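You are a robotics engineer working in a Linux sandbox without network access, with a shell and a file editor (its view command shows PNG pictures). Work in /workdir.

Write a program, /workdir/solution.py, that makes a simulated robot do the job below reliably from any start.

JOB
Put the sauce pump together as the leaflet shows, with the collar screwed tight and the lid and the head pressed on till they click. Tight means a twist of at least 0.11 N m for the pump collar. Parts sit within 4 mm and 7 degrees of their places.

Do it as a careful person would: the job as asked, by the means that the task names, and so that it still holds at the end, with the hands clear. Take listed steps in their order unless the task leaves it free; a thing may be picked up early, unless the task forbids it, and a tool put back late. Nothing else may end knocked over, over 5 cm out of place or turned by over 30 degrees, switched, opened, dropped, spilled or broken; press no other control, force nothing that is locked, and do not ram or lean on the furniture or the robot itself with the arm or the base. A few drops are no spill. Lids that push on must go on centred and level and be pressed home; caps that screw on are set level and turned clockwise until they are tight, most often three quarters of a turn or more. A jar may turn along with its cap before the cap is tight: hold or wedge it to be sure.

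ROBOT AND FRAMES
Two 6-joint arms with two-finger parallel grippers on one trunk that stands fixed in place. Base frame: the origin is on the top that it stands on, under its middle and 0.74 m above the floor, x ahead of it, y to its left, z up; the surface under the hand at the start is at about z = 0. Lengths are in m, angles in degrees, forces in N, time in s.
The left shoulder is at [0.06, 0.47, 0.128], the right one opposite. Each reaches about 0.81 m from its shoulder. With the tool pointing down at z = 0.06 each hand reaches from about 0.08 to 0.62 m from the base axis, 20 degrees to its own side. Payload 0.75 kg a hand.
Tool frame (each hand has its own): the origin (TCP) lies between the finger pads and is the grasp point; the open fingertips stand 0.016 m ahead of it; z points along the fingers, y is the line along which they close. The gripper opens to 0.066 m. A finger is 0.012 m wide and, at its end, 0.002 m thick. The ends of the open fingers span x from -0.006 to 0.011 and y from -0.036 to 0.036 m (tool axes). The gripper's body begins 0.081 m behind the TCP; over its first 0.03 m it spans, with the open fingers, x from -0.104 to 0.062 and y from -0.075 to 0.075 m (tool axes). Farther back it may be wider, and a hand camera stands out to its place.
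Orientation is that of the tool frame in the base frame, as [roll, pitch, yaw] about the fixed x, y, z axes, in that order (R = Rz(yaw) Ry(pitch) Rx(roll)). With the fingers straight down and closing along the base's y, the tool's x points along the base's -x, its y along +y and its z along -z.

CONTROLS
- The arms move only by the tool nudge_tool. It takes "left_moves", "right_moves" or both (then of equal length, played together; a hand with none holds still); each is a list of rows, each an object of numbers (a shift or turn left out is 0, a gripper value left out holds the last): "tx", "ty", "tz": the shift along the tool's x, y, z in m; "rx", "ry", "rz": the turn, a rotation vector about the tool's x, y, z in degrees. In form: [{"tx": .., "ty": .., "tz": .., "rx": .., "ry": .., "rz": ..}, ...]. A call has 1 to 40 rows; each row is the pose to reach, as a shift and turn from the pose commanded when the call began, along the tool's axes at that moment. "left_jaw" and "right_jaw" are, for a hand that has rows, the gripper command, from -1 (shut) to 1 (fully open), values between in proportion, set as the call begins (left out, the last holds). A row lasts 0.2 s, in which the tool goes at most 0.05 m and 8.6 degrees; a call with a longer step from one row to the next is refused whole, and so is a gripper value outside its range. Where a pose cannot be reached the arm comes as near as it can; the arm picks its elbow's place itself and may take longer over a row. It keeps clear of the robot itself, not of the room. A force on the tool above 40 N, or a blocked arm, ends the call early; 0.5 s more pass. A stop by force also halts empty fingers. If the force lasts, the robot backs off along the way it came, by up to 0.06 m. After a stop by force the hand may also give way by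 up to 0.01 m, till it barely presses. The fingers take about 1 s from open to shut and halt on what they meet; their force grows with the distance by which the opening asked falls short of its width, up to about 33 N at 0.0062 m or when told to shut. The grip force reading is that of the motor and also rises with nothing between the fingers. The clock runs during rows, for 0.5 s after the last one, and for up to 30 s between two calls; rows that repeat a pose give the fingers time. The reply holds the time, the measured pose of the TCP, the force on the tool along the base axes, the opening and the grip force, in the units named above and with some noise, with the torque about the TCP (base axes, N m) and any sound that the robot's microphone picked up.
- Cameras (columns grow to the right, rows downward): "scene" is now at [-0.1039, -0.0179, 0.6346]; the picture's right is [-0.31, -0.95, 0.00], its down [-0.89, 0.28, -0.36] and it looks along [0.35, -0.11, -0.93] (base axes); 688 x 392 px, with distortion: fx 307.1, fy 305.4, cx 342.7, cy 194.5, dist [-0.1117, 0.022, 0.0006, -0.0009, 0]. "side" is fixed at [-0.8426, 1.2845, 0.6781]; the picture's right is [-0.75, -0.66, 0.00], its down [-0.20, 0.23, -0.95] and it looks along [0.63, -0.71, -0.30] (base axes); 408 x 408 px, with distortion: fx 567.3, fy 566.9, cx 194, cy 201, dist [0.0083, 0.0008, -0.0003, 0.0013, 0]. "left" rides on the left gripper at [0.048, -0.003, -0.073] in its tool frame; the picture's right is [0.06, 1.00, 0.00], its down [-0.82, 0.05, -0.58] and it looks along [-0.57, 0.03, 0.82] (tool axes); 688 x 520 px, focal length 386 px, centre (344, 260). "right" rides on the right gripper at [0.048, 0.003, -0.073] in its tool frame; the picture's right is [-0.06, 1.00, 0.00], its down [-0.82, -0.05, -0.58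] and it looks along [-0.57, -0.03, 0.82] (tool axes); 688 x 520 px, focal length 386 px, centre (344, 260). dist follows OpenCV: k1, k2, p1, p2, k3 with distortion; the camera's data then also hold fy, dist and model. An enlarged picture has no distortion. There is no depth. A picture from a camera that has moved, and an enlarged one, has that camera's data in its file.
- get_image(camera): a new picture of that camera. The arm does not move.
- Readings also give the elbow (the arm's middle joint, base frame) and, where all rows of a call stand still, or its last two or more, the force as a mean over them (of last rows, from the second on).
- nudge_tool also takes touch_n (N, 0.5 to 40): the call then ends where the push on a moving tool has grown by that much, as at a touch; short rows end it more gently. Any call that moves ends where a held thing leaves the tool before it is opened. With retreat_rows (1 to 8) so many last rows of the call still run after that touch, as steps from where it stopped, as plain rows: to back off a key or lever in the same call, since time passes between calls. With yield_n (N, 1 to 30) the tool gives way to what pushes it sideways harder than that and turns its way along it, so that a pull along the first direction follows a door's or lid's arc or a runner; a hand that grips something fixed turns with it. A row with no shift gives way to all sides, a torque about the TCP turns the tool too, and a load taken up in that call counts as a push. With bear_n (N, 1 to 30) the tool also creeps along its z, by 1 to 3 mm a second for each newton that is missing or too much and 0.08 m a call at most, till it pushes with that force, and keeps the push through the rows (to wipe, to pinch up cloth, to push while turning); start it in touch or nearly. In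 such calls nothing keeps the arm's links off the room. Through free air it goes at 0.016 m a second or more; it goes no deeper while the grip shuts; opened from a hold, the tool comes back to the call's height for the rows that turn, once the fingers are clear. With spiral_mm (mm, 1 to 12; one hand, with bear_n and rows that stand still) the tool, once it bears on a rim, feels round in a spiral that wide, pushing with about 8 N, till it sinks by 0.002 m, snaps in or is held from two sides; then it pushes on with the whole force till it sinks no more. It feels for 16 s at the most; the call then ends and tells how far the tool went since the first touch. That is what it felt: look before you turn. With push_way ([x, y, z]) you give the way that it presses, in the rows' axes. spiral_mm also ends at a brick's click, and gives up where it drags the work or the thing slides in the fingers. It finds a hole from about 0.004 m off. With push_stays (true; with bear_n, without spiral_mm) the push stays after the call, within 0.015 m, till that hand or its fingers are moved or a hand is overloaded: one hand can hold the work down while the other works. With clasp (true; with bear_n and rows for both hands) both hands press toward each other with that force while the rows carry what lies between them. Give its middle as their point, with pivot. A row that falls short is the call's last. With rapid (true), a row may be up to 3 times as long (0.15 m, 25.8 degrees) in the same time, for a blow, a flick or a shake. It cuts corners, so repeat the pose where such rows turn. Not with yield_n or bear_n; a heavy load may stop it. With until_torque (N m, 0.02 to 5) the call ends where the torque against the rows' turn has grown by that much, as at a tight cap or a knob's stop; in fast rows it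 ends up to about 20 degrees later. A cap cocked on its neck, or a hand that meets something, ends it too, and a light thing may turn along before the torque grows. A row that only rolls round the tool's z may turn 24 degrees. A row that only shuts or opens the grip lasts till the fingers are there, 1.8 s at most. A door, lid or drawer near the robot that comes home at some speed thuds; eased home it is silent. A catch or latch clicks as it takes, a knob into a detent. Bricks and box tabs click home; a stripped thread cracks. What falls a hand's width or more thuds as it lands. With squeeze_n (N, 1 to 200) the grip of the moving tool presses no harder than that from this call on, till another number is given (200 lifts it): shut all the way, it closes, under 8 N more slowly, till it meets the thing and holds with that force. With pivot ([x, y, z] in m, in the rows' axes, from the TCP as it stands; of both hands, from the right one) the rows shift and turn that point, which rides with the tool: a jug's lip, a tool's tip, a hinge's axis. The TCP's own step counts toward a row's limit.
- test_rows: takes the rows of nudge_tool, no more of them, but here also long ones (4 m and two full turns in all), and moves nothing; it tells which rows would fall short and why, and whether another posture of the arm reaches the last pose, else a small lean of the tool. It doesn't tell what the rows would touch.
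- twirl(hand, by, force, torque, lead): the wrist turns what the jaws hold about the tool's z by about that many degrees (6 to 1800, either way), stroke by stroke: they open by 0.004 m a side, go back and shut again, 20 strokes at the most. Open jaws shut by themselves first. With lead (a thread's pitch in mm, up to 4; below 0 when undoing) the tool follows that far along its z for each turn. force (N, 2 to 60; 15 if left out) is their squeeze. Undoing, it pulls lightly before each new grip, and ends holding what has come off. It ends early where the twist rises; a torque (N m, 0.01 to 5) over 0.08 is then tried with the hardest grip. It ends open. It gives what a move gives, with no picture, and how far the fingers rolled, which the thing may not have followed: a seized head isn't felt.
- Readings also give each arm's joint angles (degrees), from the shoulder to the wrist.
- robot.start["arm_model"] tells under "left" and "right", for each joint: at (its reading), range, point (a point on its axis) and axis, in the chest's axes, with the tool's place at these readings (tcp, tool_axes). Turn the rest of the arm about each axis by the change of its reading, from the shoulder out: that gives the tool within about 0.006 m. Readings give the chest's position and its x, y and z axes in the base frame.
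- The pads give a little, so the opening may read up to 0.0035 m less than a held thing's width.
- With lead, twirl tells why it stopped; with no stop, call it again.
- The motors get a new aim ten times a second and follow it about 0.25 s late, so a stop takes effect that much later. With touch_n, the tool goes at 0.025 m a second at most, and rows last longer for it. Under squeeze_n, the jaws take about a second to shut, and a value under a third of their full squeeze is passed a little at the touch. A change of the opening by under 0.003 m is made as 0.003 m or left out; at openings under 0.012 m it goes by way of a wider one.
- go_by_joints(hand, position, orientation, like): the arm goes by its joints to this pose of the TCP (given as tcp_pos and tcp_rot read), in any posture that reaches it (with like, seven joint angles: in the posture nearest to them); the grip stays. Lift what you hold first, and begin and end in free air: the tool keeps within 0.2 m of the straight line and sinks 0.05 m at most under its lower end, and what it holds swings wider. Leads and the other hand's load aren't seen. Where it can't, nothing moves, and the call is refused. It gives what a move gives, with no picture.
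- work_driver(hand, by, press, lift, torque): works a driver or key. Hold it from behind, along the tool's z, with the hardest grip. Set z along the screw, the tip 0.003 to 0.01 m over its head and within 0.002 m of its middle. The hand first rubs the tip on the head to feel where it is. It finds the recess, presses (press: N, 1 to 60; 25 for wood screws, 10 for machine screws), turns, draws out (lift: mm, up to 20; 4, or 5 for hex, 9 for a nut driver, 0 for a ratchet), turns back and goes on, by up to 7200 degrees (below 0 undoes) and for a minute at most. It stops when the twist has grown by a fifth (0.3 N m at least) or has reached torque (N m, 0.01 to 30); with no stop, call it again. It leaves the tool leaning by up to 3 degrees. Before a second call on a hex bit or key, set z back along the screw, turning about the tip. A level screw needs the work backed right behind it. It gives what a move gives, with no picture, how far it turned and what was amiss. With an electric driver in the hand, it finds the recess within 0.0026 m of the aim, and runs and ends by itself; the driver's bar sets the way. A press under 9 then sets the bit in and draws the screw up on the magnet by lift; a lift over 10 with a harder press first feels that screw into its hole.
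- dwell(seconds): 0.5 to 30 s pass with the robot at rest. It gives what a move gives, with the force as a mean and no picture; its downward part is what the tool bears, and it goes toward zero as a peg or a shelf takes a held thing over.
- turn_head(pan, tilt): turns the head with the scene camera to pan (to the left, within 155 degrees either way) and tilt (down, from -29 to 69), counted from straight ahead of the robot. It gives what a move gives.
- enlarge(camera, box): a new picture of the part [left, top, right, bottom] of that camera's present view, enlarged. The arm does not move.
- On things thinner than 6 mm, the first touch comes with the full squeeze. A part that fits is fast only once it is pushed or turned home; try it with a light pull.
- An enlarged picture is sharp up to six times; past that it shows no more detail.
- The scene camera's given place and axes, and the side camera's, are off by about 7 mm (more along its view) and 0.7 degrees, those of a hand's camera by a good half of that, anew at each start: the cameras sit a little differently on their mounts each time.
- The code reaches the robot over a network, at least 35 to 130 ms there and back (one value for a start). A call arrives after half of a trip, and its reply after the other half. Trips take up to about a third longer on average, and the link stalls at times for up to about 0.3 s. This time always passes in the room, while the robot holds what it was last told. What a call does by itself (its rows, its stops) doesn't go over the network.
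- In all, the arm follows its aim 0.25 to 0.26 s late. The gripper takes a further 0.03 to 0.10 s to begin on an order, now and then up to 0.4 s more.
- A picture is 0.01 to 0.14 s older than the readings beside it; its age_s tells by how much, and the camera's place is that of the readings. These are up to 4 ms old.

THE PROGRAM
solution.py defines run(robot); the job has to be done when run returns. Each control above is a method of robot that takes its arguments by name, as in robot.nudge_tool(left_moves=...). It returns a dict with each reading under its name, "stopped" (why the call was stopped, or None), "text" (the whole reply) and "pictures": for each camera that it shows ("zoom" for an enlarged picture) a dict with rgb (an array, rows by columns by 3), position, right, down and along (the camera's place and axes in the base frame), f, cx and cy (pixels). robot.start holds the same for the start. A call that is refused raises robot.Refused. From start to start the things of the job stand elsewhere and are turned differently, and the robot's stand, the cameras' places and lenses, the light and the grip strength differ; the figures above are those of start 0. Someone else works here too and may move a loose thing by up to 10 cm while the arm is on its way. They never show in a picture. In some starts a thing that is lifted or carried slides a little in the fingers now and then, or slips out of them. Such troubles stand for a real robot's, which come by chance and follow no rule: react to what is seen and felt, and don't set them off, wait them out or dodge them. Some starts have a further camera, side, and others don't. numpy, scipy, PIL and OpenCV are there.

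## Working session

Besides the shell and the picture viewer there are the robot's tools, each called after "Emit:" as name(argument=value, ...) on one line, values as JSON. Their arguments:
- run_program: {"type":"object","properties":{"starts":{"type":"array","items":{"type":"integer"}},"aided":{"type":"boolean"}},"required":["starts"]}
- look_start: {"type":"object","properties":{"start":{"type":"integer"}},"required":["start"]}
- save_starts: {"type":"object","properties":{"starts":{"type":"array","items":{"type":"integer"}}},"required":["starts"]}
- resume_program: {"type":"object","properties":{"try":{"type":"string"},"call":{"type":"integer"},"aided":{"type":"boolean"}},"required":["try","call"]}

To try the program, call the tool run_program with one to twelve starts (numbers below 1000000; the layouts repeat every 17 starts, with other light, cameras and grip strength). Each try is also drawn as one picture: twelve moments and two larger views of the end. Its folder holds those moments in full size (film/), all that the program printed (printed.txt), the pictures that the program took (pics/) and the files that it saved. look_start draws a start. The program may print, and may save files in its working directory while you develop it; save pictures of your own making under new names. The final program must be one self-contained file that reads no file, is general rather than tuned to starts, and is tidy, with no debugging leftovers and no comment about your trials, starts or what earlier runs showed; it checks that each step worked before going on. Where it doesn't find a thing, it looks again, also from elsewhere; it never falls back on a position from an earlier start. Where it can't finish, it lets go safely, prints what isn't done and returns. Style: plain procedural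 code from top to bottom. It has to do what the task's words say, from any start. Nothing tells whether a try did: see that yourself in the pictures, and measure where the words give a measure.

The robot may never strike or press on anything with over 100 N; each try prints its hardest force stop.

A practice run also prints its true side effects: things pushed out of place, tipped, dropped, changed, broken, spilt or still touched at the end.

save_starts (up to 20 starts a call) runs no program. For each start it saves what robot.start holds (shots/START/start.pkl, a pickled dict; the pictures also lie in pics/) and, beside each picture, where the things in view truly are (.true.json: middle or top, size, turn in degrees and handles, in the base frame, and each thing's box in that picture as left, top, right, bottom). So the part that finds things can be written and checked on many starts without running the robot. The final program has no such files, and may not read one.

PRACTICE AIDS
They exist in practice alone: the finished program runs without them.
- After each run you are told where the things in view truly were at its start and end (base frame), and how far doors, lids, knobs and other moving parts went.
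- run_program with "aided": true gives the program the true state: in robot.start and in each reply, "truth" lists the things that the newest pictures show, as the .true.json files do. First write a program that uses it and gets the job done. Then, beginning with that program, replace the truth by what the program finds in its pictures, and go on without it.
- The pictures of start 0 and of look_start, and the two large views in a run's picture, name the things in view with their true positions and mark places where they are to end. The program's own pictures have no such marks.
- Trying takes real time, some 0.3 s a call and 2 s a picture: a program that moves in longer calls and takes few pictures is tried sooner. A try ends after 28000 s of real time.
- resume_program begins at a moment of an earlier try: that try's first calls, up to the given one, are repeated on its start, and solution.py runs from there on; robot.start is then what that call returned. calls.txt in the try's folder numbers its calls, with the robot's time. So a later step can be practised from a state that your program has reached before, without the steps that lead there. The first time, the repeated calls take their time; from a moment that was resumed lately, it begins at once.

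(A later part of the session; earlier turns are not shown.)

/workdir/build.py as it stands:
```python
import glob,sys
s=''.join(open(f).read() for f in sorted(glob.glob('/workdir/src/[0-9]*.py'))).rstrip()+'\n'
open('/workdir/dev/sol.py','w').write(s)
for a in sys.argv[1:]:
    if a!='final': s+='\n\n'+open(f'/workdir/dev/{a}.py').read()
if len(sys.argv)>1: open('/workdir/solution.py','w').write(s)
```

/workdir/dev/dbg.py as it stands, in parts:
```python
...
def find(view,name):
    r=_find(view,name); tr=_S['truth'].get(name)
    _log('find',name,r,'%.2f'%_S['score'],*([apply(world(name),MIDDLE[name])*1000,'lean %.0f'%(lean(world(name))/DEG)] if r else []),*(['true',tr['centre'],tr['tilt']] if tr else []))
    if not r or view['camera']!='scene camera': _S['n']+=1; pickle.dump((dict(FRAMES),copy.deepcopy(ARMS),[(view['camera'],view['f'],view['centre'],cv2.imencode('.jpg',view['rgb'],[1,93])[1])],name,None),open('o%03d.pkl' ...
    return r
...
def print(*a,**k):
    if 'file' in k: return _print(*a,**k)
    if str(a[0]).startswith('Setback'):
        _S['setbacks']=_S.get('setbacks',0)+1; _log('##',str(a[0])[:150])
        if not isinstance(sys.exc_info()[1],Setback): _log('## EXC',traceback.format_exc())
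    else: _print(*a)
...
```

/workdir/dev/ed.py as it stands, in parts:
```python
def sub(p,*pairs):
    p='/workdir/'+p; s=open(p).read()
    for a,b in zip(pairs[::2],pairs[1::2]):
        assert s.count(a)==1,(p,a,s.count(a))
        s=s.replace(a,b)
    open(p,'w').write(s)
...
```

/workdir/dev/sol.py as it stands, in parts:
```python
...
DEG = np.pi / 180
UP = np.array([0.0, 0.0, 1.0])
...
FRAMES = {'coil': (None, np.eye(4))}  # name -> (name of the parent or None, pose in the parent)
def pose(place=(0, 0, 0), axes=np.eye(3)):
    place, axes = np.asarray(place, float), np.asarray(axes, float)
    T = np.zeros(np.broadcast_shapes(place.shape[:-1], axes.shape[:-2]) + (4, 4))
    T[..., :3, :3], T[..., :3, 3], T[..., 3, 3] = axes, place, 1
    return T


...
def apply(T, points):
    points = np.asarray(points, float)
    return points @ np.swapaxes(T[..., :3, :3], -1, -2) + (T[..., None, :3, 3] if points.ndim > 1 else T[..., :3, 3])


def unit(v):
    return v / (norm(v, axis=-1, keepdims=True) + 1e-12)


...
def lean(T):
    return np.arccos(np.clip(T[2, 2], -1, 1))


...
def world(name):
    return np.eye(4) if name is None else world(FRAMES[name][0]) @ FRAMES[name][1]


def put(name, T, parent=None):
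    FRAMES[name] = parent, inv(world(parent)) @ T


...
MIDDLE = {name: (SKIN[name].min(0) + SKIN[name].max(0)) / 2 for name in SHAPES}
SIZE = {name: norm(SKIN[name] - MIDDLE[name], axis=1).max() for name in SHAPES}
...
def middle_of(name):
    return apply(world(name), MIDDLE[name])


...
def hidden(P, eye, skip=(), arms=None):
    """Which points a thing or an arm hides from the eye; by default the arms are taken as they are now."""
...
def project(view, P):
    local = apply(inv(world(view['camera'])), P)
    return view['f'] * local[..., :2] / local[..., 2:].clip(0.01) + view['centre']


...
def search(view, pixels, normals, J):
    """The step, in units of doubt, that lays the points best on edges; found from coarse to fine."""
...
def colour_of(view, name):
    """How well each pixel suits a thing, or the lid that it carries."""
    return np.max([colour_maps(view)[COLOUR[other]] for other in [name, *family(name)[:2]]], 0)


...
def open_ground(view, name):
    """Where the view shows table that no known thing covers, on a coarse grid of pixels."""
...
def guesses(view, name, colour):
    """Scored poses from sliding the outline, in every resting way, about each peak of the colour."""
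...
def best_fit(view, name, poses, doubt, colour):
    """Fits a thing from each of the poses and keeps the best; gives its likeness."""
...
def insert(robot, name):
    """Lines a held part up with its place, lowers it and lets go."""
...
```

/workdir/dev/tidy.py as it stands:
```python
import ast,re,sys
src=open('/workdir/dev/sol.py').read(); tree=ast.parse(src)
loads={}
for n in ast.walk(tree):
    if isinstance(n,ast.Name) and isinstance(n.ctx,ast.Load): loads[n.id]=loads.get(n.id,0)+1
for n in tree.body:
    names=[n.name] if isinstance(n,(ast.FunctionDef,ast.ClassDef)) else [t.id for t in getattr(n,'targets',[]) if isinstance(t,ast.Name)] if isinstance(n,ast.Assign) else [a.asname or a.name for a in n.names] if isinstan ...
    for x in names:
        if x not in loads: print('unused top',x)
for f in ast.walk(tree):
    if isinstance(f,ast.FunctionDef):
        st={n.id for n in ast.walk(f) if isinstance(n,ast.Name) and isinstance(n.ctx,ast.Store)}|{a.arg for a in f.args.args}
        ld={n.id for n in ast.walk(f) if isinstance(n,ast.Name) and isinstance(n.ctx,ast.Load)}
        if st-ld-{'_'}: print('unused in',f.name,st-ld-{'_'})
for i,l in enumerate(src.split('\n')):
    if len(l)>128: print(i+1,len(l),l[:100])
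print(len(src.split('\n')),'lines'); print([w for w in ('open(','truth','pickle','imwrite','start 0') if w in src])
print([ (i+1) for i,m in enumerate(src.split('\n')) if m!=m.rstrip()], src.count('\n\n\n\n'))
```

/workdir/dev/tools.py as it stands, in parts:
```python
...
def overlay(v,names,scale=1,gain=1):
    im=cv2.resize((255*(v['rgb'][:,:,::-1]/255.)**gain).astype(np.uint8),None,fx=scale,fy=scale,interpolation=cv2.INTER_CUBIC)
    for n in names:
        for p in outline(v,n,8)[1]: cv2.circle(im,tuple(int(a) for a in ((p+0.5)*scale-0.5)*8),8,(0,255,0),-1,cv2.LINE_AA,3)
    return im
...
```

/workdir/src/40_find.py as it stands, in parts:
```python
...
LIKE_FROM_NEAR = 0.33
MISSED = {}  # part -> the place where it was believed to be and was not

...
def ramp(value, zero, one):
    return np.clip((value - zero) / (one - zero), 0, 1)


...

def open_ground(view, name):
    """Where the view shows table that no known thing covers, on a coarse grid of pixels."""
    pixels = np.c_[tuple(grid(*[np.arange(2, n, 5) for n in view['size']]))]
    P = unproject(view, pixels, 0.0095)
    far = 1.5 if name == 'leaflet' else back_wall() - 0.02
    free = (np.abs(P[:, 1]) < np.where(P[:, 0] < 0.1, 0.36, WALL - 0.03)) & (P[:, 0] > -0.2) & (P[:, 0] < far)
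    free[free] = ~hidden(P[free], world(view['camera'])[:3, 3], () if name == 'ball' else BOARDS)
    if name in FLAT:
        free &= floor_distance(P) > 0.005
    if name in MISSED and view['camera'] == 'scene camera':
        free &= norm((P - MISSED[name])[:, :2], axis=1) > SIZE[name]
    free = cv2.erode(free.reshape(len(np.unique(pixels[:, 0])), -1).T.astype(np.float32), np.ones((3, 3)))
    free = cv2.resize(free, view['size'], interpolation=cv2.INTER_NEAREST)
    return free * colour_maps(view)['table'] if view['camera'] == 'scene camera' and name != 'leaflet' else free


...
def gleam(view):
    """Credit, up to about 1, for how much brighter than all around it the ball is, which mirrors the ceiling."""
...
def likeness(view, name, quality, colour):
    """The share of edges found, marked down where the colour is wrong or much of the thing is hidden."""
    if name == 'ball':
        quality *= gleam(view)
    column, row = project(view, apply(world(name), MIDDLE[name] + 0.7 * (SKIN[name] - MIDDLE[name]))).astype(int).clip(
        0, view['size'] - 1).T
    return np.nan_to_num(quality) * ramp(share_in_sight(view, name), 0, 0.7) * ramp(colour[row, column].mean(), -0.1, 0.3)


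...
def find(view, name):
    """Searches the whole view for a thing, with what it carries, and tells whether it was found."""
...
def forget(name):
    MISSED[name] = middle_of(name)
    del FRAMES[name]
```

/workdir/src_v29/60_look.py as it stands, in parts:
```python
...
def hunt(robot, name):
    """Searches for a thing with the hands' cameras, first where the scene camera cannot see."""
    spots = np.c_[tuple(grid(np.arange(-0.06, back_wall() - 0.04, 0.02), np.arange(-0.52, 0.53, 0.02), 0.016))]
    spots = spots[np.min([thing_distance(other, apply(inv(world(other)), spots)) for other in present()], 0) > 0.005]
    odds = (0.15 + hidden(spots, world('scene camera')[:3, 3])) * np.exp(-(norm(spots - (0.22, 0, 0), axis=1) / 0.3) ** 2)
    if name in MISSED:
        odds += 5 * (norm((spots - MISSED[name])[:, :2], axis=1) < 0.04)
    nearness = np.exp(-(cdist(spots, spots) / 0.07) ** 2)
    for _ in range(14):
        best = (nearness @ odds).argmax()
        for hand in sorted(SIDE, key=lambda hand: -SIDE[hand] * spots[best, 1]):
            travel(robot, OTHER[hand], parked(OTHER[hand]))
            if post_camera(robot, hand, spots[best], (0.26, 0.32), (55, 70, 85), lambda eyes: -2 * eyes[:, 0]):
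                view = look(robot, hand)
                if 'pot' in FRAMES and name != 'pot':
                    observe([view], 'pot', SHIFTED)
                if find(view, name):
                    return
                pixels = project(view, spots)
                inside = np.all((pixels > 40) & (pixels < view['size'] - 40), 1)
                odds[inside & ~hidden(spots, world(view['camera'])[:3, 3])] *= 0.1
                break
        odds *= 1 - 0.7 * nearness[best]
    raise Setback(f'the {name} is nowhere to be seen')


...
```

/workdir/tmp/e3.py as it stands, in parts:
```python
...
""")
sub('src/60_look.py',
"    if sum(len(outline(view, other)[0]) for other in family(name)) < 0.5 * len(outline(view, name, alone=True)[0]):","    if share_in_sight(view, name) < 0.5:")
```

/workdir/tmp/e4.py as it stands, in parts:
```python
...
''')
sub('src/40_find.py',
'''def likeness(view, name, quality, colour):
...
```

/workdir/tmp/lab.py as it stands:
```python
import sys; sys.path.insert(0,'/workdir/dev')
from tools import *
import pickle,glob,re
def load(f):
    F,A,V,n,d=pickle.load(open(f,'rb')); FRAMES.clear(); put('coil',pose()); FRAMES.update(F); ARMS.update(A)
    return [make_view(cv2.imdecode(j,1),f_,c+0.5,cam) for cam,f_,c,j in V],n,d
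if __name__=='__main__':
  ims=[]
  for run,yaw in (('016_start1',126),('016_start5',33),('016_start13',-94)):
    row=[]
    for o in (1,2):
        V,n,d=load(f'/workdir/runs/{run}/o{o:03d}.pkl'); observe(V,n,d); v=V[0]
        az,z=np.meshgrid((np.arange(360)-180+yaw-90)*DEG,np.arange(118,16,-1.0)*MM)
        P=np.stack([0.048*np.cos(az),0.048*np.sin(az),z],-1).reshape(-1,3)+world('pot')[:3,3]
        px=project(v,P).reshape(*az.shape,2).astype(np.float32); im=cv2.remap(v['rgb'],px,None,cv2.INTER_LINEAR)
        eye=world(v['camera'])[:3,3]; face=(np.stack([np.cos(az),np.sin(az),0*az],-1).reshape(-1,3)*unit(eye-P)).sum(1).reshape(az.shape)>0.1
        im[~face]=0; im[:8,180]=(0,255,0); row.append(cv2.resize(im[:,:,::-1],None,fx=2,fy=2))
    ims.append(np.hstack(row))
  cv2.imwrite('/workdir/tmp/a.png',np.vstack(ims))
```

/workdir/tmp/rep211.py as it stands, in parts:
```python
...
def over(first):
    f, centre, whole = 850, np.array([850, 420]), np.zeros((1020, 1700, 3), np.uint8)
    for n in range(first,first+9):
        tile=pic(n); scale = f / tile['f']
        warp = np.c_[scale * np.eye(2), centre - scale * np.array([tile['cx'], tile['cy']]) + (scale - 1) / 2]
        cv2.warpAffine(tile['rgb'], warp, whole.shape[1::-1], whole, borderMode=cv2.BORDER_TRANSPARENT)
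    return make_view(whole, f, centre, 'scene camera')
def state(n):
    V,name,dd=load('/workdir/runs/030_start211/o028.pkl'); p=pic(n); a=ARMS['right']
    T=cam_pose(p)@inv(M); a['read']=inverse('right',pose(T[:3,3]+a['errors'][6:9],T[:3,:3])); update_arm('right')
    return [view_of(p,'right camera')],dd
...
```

View /workdir/tmp/cat.jpg

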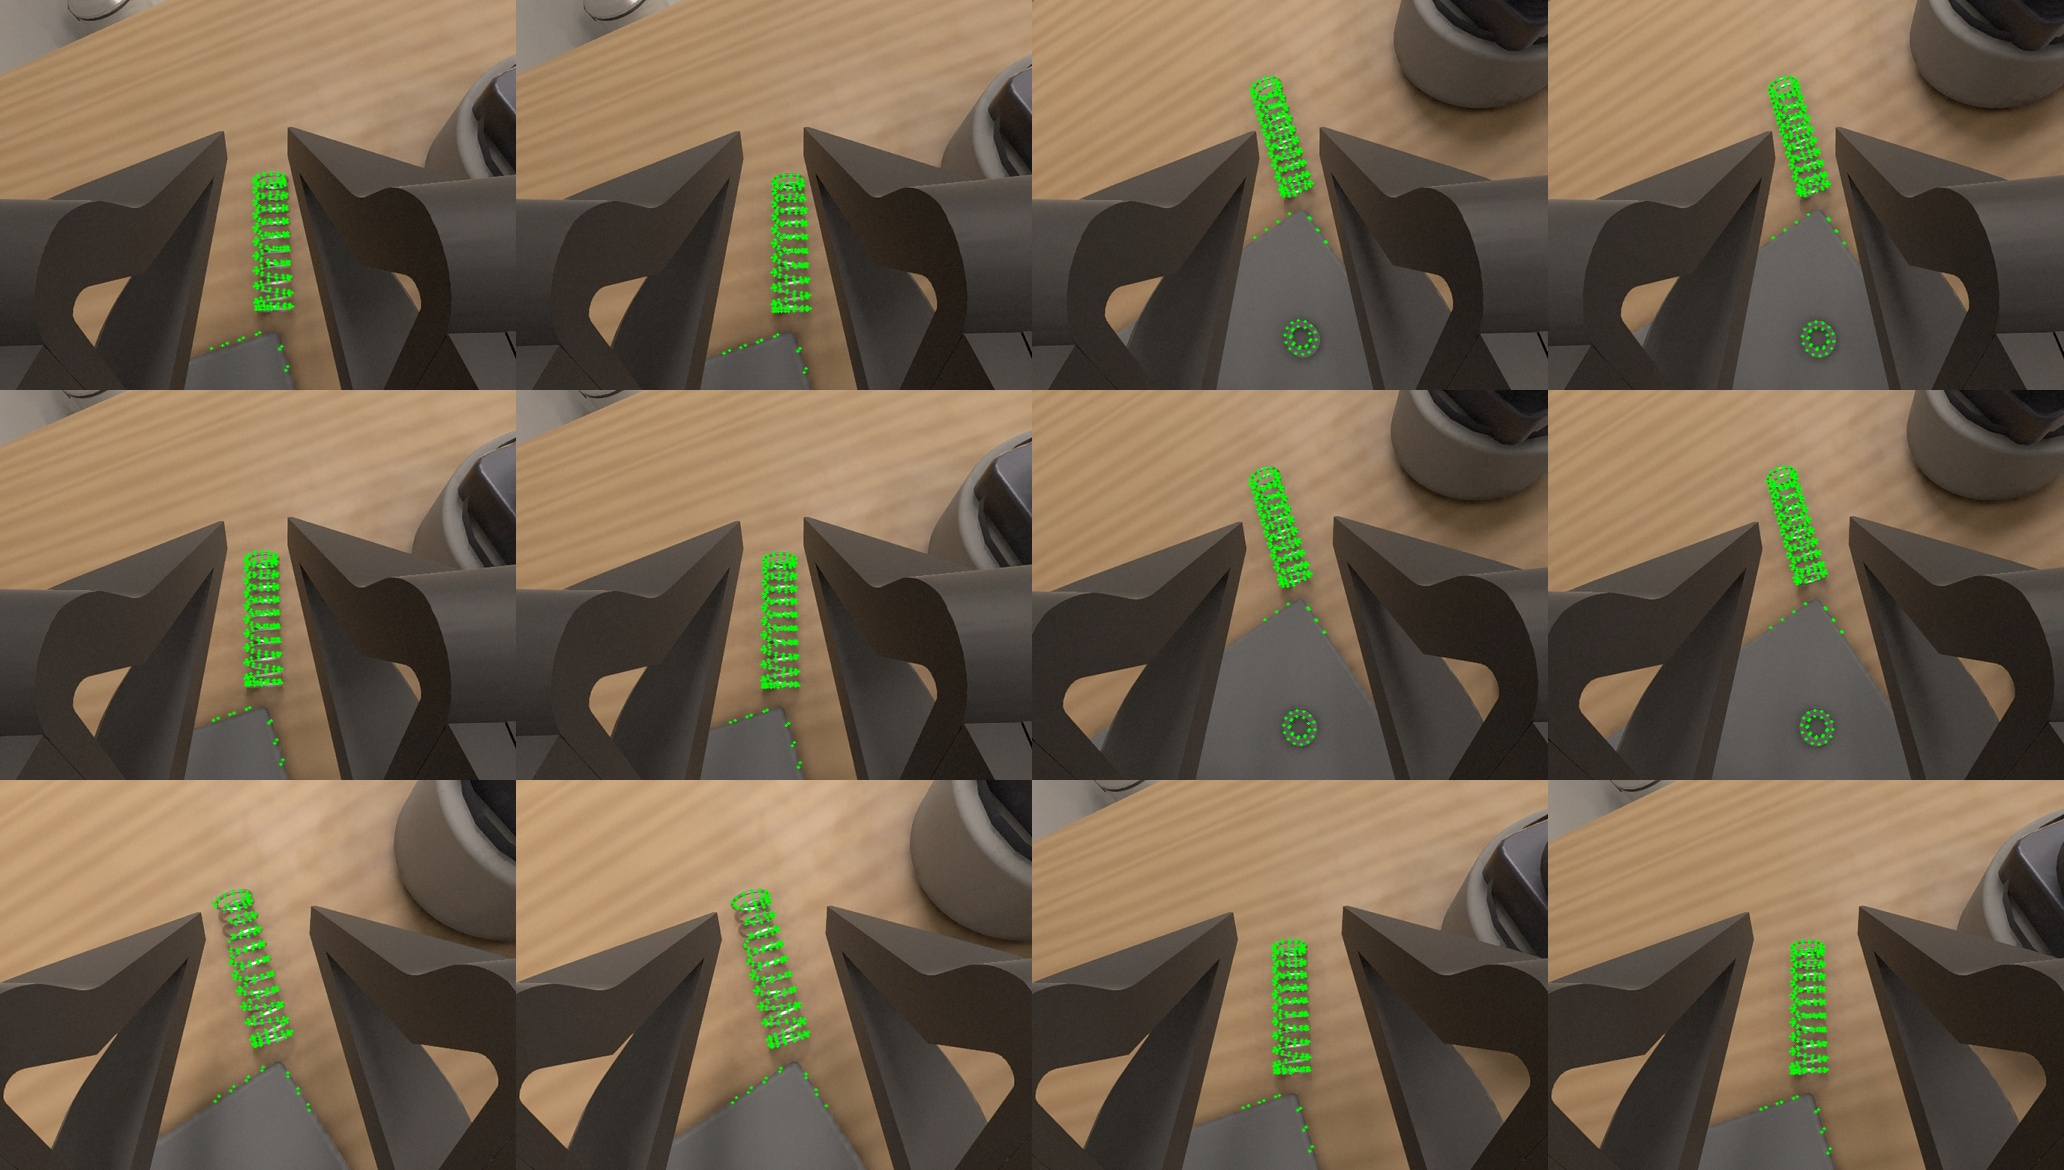

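```bash
cd /workdir; cat > tmp/finds.py <<'E'
import re,glob,numpy as np,collections
tot=collections.Counter(); bad=collections.defaultdict(list)
for f in sorted(glob.glob('/workdir/runs/02[3-8]_*/log.txt')+glob.glob('/workdir/runs/030_*/log.txt')):
    for l in open(f):
        m=re.search(r'c(\d+) +find (\w+) (True|False) ([\d.]+)(?: \[(.*?)\] lean (\d+))?(?: true \[(.*?)\] (\d+))?',l)
        if not m or not m[7]: continue
        tot[m[2]]+=1
        if m[3]=='False': bad[m[2]].append((f.split('/')[-2],m[1],'none',m[4])); continue
        e=np.array(m[5].split(),float)-1000*np.array(m[7].split(','),float)
        if np.linalg.norm(e)>22 or (m[2] not in('ball',) and min(abs(int(m[6])-int(m[8])),abs(180-int(m[6])-int(m[8])) if m[2]=='spring' else 999)>25): bad[m[2]].append((f.split('/')[-2],m[1],e.round().tolist(),m[6],m[8],m[4]))
print(tot)
for k,v in bad.items():
    print(k)
    for x in v: print('  ',x)
E
python3 tmp/finds.py; cat runs/029_*/printed.txt | sort | uniq -c
```

```text
Counter({'pot': 155, 'ball': 93, 'spring': 57, 'barrel': 54, 'plunger': 53, 'lid': 52, 'collar': 52, 'head': 52})
ball
   ('023_start35', '187', 'none', '0.10')
   ('023_start35', '189', [-396.0, 263.0, -9.0], '0', '1', '0.39')
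   ('023_start43', '15', [58.0, 54.0, 8.0], '0', '0', '0.32')
   ('024_start52', '171', 'none', '0.08')
   ('024_start52', '173', 'none', '0.14')
   ('024_start52', '176', 'none', '0.00')
   ('024_start52', '179', 'none', '0.12')
   ('024_start52', '182', 'none', '0.16')
   ('024_start55', '156', 'none', '0.06')
   ('024_start55', '158', 'none', '0.03')
   ('024_start56', '159', 'none', '0.08')
   ('024_start57', '180', 'none', '0.04')
   ('025_start102', '15', 'none', '0.09')
   ('025_start102', '30', 'none', '0.06')
   ('025_start102', '76', 'none', '0.05')
   ('025_start102', '155', 'none', '0.05')
   ('025_start102', '157', 'none', '0.13')
   ('025_start102', '160', 'none', '0.31')
   ('026_start119', '15', 'none', '0.06')
   ('026_start119', '30', 'none', '0.07')
   ('026_start119', '84', 'none', '0.06')
   ('026_start119', '155', 'none', '0.04')
   ('026_start119', '157', 'none', '0.00')
   ('027_start170', '15', 'none', '0.09')
   ('027_start170', '30', 'none', '0.08')
   ('027_start170', '89', 'none', '0.05')
   ('027_start170', '156', 'none', '0.05')
   ('027_start170', '158', 'none', '0.09')
   ('030_start204', '15', 'none', '0.10')
   ('030_start204', '30', 'none', '0.09')
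   ('030_start204', '80', 'none', '0.04')
   ('030_start204', '148', 'none', '0.05')
   ('030_start204', '150', 'none', '0.15')
   ('030_start204', '153', 'none', '0.05')
   ('030_start204', '156', 'none', '0.11')
   ('030_start204', '159', 'none', '0.02')
   ('030_start204', '162', 'none', '0.13')
pot
   ('023_start35', '250', 'none', '0.11')
   ('023_start35', '252', 'none', '0.00')
   ('023_start35', '254', [-15.0, -19.0, 2.0], '0', '0', '0.47')
   ('023_start35', '297', 'none', '0.11')
   ('023_start35', '300', 'none', '0.12')
   ('023_start35', '303', 'none', '0.00')
   ('023_start35', '306', 'none', '0.03')
   ('023_start35', '408', 'none', '0.10')
   ('023_start35', '411', 'none', '0.03')
   ('023_start35', '413', 'none', '0.00')
   ('023_start35', '416', 'none', '0.04')
   ('023_start35', '418', 'none', '0.02')
   ('023_start35', '421', 'none', '0.04')
   ('023_start35', '423', 'none', '0.09')
   ('023_start35', '426', 'none', '0.00')
   ('023_start35', '437', 'none', '0.09')
   ('023_start35', '439', 'none', '0.03')
   ('023_start35', '441', 'none', '0.00')
   ('023_start35', '444', 'none', '0.03')
   ('023_start35', '447', 'none', '0.05')
   ('023_start35', '450', 'none', '0.05')
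   ('023_start35', '453', 'none', '0.14')
   ('023_start35', '456', 'none', '0.00')
   ('023_start35', '459', 'none', '0.04')
   ('023_start35', '470', 'none', '0.10')
   ('023_start35', '472', 'none', '0.02')
   ('023_start35', '474', 'none', '0.00')
   ('023_start35', '477', [-14.0, -20.0, 2.0], '0', '0', '0.46')
   ('023_start35', '633', 'none', '0.09')
   ('023_start35', '780', 'none', '0.12')
   ('023_start35', '782', 'none', '0.08')
   ('023_start35', '785', [-12.0, -20.0, 2.0], '0', '0', '0.41')
   ('023_start39', '373', 'none', '0.10')
   ('023_start39', '376', 'none', '0.09')
   ('023_start39', '379', 'none', '0.30')
   ('023_start39', '382', 'none', '0.12')
   ('023_start39', '385', 'none', '0.07')
   ('023_start39', '387', 'none', '0.09')
   ('023_start39', '391', 'none', '0.13')
   ('023_start39', '394', 'none', '0.05')
   ('023_start39', '397', 'none', '0.03')
   ('023_start39', '408', 'none', '0.09')
   ('023_start39', '410', 'none', '0.10')
   ('023_start39', '413', 'none', '0.30')
   ('023_start39', '416', 'none', '0.11')
   ('023_start39', '419', 'none', '0.08')
   ('023_start39', '421', 'none', '0.09')
   ('023_start39', '424', 'none', '0.28')
   ('023_start39', '426', 'none', '0.09')
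   ('023_start39', '428', 'none', '0.06')
   ('023_start39', '431', 'none', '0.32')
   ('023_start39', '442', 'none', '0.10')
   ('023_start39', '444', 'none', '0.10')
   ('023_start39', '447', 'none', '0.31')
   ('023_start39', '450', 'none', '0.12')
   ('023_start39', '453', 'none', '0.09')
   ('023_start39', '455', 'none', '0.09')
   ('023_start39', '458', 'none', '0.06')
   ('023_start39', '461', 'none', '0.05')
   ('023_start39', '464', 'none', '0.27')
   ('023_start39', '475', 'none', '0.10')
   ('023_start39', '477', 'none', '0.10')
   ('023_start39', '568', 'none', '0.11')
   ('023_start39', '570', 'none', '0.19')
   ('023_start39', '573', 'none', '0.29')
   ('023_start39', '576', 'none', '0.15')
   ('023_start39', '717', 'none', '0.12')
   ('023_start39', '719', 'none', '0.10')
   ('023_start39', '722', 'none', '0.04')
   ('023_start39', '725', 'none', '0.02')
   ('023_start39', '728', 'none', '0.09')
   ('023_start39', '731', 'none', '0.21')
   ('023_start39', '733', 'none', '0.09')
   ('023_start39', '736', 'none', '0.06')
   ('023_start39', '748', 'none', '0.12')
   ('023_start39', '750', 'none', '0.08')
   ('023_start39', '753', 'none', '0.04')
   ('023_start39', '756', 'none', '0.03')
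   ('023_start39', '759', 'none', '0.07')
   ('023_start39', '762', 'none', '0.20')
   ('023_start39', '764', 'none', '0.09')
   ('023_start39', '767', 'none', '0.07')
   ('023_start39', '785', 'none', '0.12')
   ('023_start39', '787', 'none', '0.11')
barrel
   ('025_start107', '15', [25.0, -5.0, 0.0], '0', '0', '0.67')
spring
   ('026_start123', '210', 'none', '0.04')
      1 Setback: the collar is not where it was
      1 Setback: the head had to be taken anew
      1 Setback: the right arm was stopped: stopped in row 8 (right hand): the held thing left the tool; the commanded pose is now the measured one
      6 Setback: the spring is not where it was
     12 The sauce pump is put together.
```

```bash
cd /workdir/tmp; cat > rep2.py <<'E'
from rep211 import *
ims=[]
for first in (215,229,243,259):
    try: V,dd=state(226); v=over(first)
    except Exception as e: print(first,e); continue
    T=world('spring'); colour=colour_of(v,'spring'); put('spring',pose(-UP)); colour=colour*open_ground(v,'spring')
    G=guesses(v,'spring',colour)
    for g in G[:6]:
        s=best_fit(v,'spring',[g],(3,6),colour); print(first,'%.2f'%s,middle_of('spring')*1000,'lean %.0f'%(lean(world('spring'))/DEG))
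    c=project(v,apply(T,MIDDLE['spring'])).astype(int)
    for g in (None,G[0]):
        if g is not None: best_fit(v,'spring',G[:6],(3,6),colour)
        im=overlay(v,[] if g is None else ['spring'],3,0.7); ims.append(im[3*c[1]-200:3*c[1]+250,3*c[0]-150:3*c[0]+150])
cv2.imwrite('/workdir/tmp/cat.jpg',np.hstack(ims[:6]))
E
python3 rep2.py; ls ../runs/029_start211/pics | awk -F_ '$1>=240 && $1<=272' | grep png | tr '\n' ' '
```

```text
215 0.31 [ -17.63 -130.75   11.05] lean 88
215 0.35 [ -53.02 -121.12   37.74] lean 10
215 0.35 [ -25.01 -135.04    8.85] lean 92
215 0.18 [ -26.6  -131.44    9.77] lean 92
215 0.20 [ -25.01 -137.18   10.69] lean 89
215 0.13 [ -51.35 -124.32   10.2 ] lean 90
229 0.38 [ -17.93 -131.7    11.42] lean 87
229 0.35 [ -52.97 -121.14   37.68] lean 10
229 0.35 [ -25.33 -135.47    9.81] lean 91
229 0.19 [ -26.49 -132.02    9.53] lean 92
229 0.25 [ -25.8  -138.24    9.94] lean 91
229 0.15 [ -51.35 -124.32   10.2 ] lean 90
243 0.32 [ -17.91 -130.79   12.04] lean 87
243 0.32 [ -53.06 -120.6    38.05] lean 9
243 0.29 [ -18.37 -137.1    11.73] lean 90
243 0.22 [ -26.4  -130.8     9.35] lean 92
243 0.22 [ -23.8  -134.46   10.09] lean 89
243 0.19 [ -43.   -130.07   13.  ] lean 88
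259 0.24 [ -17.71 -129.39   12.43] lean 87
259 0.35 [ -52.77 -121.08   37.16] lean 10
259 0.32 [ -23.81 -133.57    6.17] lean 93
259 0.17 [ -26.79 -130.76    9.54] lean 91
259 0.23 [ -24.92 -136.54   11.23] lean 90
259 0.14 [ -58.75 -133.71   10.2 ] lean 90
240_zoom.png 243_zoom.png 244_zoom.png 245_zoom.png 246_zoom.png 247_zoom.png 248_zoom.png 249_zoom.png 250_zoom.png 251_zoom.png 254_zoom.png 259_zoom.png 260_zoom.png 261_zoom.png 262_zoom.png 263_zoom.png 264_zoom.png 265_zoom.png 266_zoom.png 267_zoom.png 270_zoom.png 
```

View /workdir/tmp/cat.jpg

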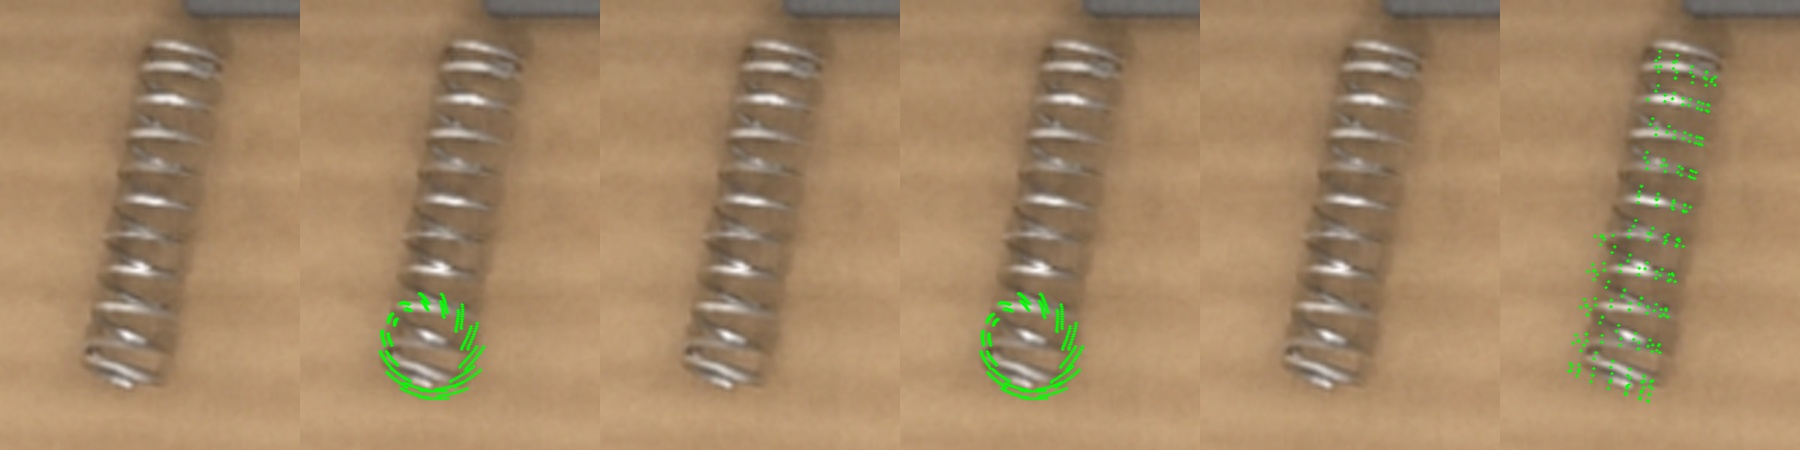

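```bash
cd /workdir; python3 - <<'E'
import sys; sys.path.insert(0,'dev')
from ed import sub
sub('src/40_find.py', "MISSED = {}  # part -> the place where it was believed to be and was not", "MISSED = {}  # part -> the places where it was believed to be and was not",
"""        free &= norm((P - MISSED[name])[:, :2], axis=1) > SIZE[name]
""", """        free &= distance_from_misses(name, P) > SIZE[name]
""",
'''def open_ground(view, name):''', '''def distance_from_misses(name, P):
    return cdist(P[:, :2], np.array(MISSED[name])[:, :2]).min(1)


def open_ground(view, name):''',
"    MISSED[name] = middle_of(name)\n", "    MISSED.setdefault(name, []).append(middle_of(name))\n",
'''    """The share of edges found, marked down where the colour is wrong or much of the thing is hidden."""
    if name == 'ball':
        quality *= gleam(view)
''', '''    """The share of edges found, marked down for a wrong colour, for much being hidden, or for a spring seen as a mere ring."""
    if name == 'ball':
        quality *= gleam(view)
    if name == 'spring':
        quality *= ramp(norm(unit(apply(inv(world(name)), world(view['camera'])[:3, 3]))[:2]), 0, 0.3)
''')
sub('src/60_look.py', "        odds += 5 * (norm((spots - MISSED[name])[:, :2], axis=1) < 0.04)\n", "        odds += 5 * (distance_from_misses(name, spots) < 0.04)\n")
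E
grep -n MISSED src/*.py | cut -c1-150; python3 build.py; python3 dev/tidy.py; cd tmp; cat > rep3.py <<'E'
from rep211 import *
for first in (215,229,243,259):
    V,dd=state(226); v=over(first); T=world('spring'); del FRAMES['spring']
    for k in range(3):
        ok=find(v,'spring'); print(first,ok, *([middle_of('spring')*1000, world('spring')[:3,2]] if ok else [])); FRAMES.pop('spring',None)
find(v,'spring')
for k in range(4):
    forget('spring'); ok=find(v,'spring'); print('after miss',ok,*([middle_of('spring')*1000] if ok else []))
    if not ok: break
E
python3 rep3.py
```

```text
src/40_find.py:10:MISSED = {}  # part -> the places where it was believed to be and was not
src/40_find.py:75:    return cdist(P[:, :2], np.array(MISSED[name])[:, :2]).min(1)
src/40_find.py:87:    if name in MISSED and view['camera'] == 'scene camera':
src/40_find.py:194:    MISSED.setdefault(name, []).append(middle_of(name))
src/60_look.py:195:    if name in MISSED:
src/80_take.py:96:    MISSED.pop(name, None)
src/90_run.py:26:        if name in MISSED and not holder(name):
unused top run
1954 lines
[]
[] 0
215 True [ -23.4  -134.7    10.47] [-0.96  0.28 -0.01]
215 True [ -19.9  -132.54   11.32] [-0.98  0.19  0.03]
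215 True [ -20.49 -131.91   10.37] [-0.98  0.19  0.01]
229 True [ -20.45 -131.86   10.4 ] [-0.98  0.2   0.01]
229 True [ -20.47 -131.97   10.32] [-0.98  0.2   0.  ]
229 True [ -20.57 -132.01   10.53] [-0.98  0.19  0.01]
243 True [ -21.48 -132.57   10.74] [-0.98  0.22  0.01]
243 True [ -20.74 -133.99   11.61] [-0.96  0.27  0.  ]
243 True [ -21.79 -135.67   10.5 ] [-0.96  0.29 -0.  ]
259 True [ -24.84 -134.79   12.84] [-0.95  0.32 -0.01]
259 True [ -22.58 -135.5    10.63] [-0.95  0.31 -0.02]
259 True [ -22.57 -134.98   11.46] [-0.95  0.3  -0.02]
after miss False
```

```bash
cd /workdir; python3 build.py dbg; rm -rf src_v31; cp -r src src_v31; df -h /workdir | tail -1
```

```text
/dev/vda        252G   15G   67G  18% /
```

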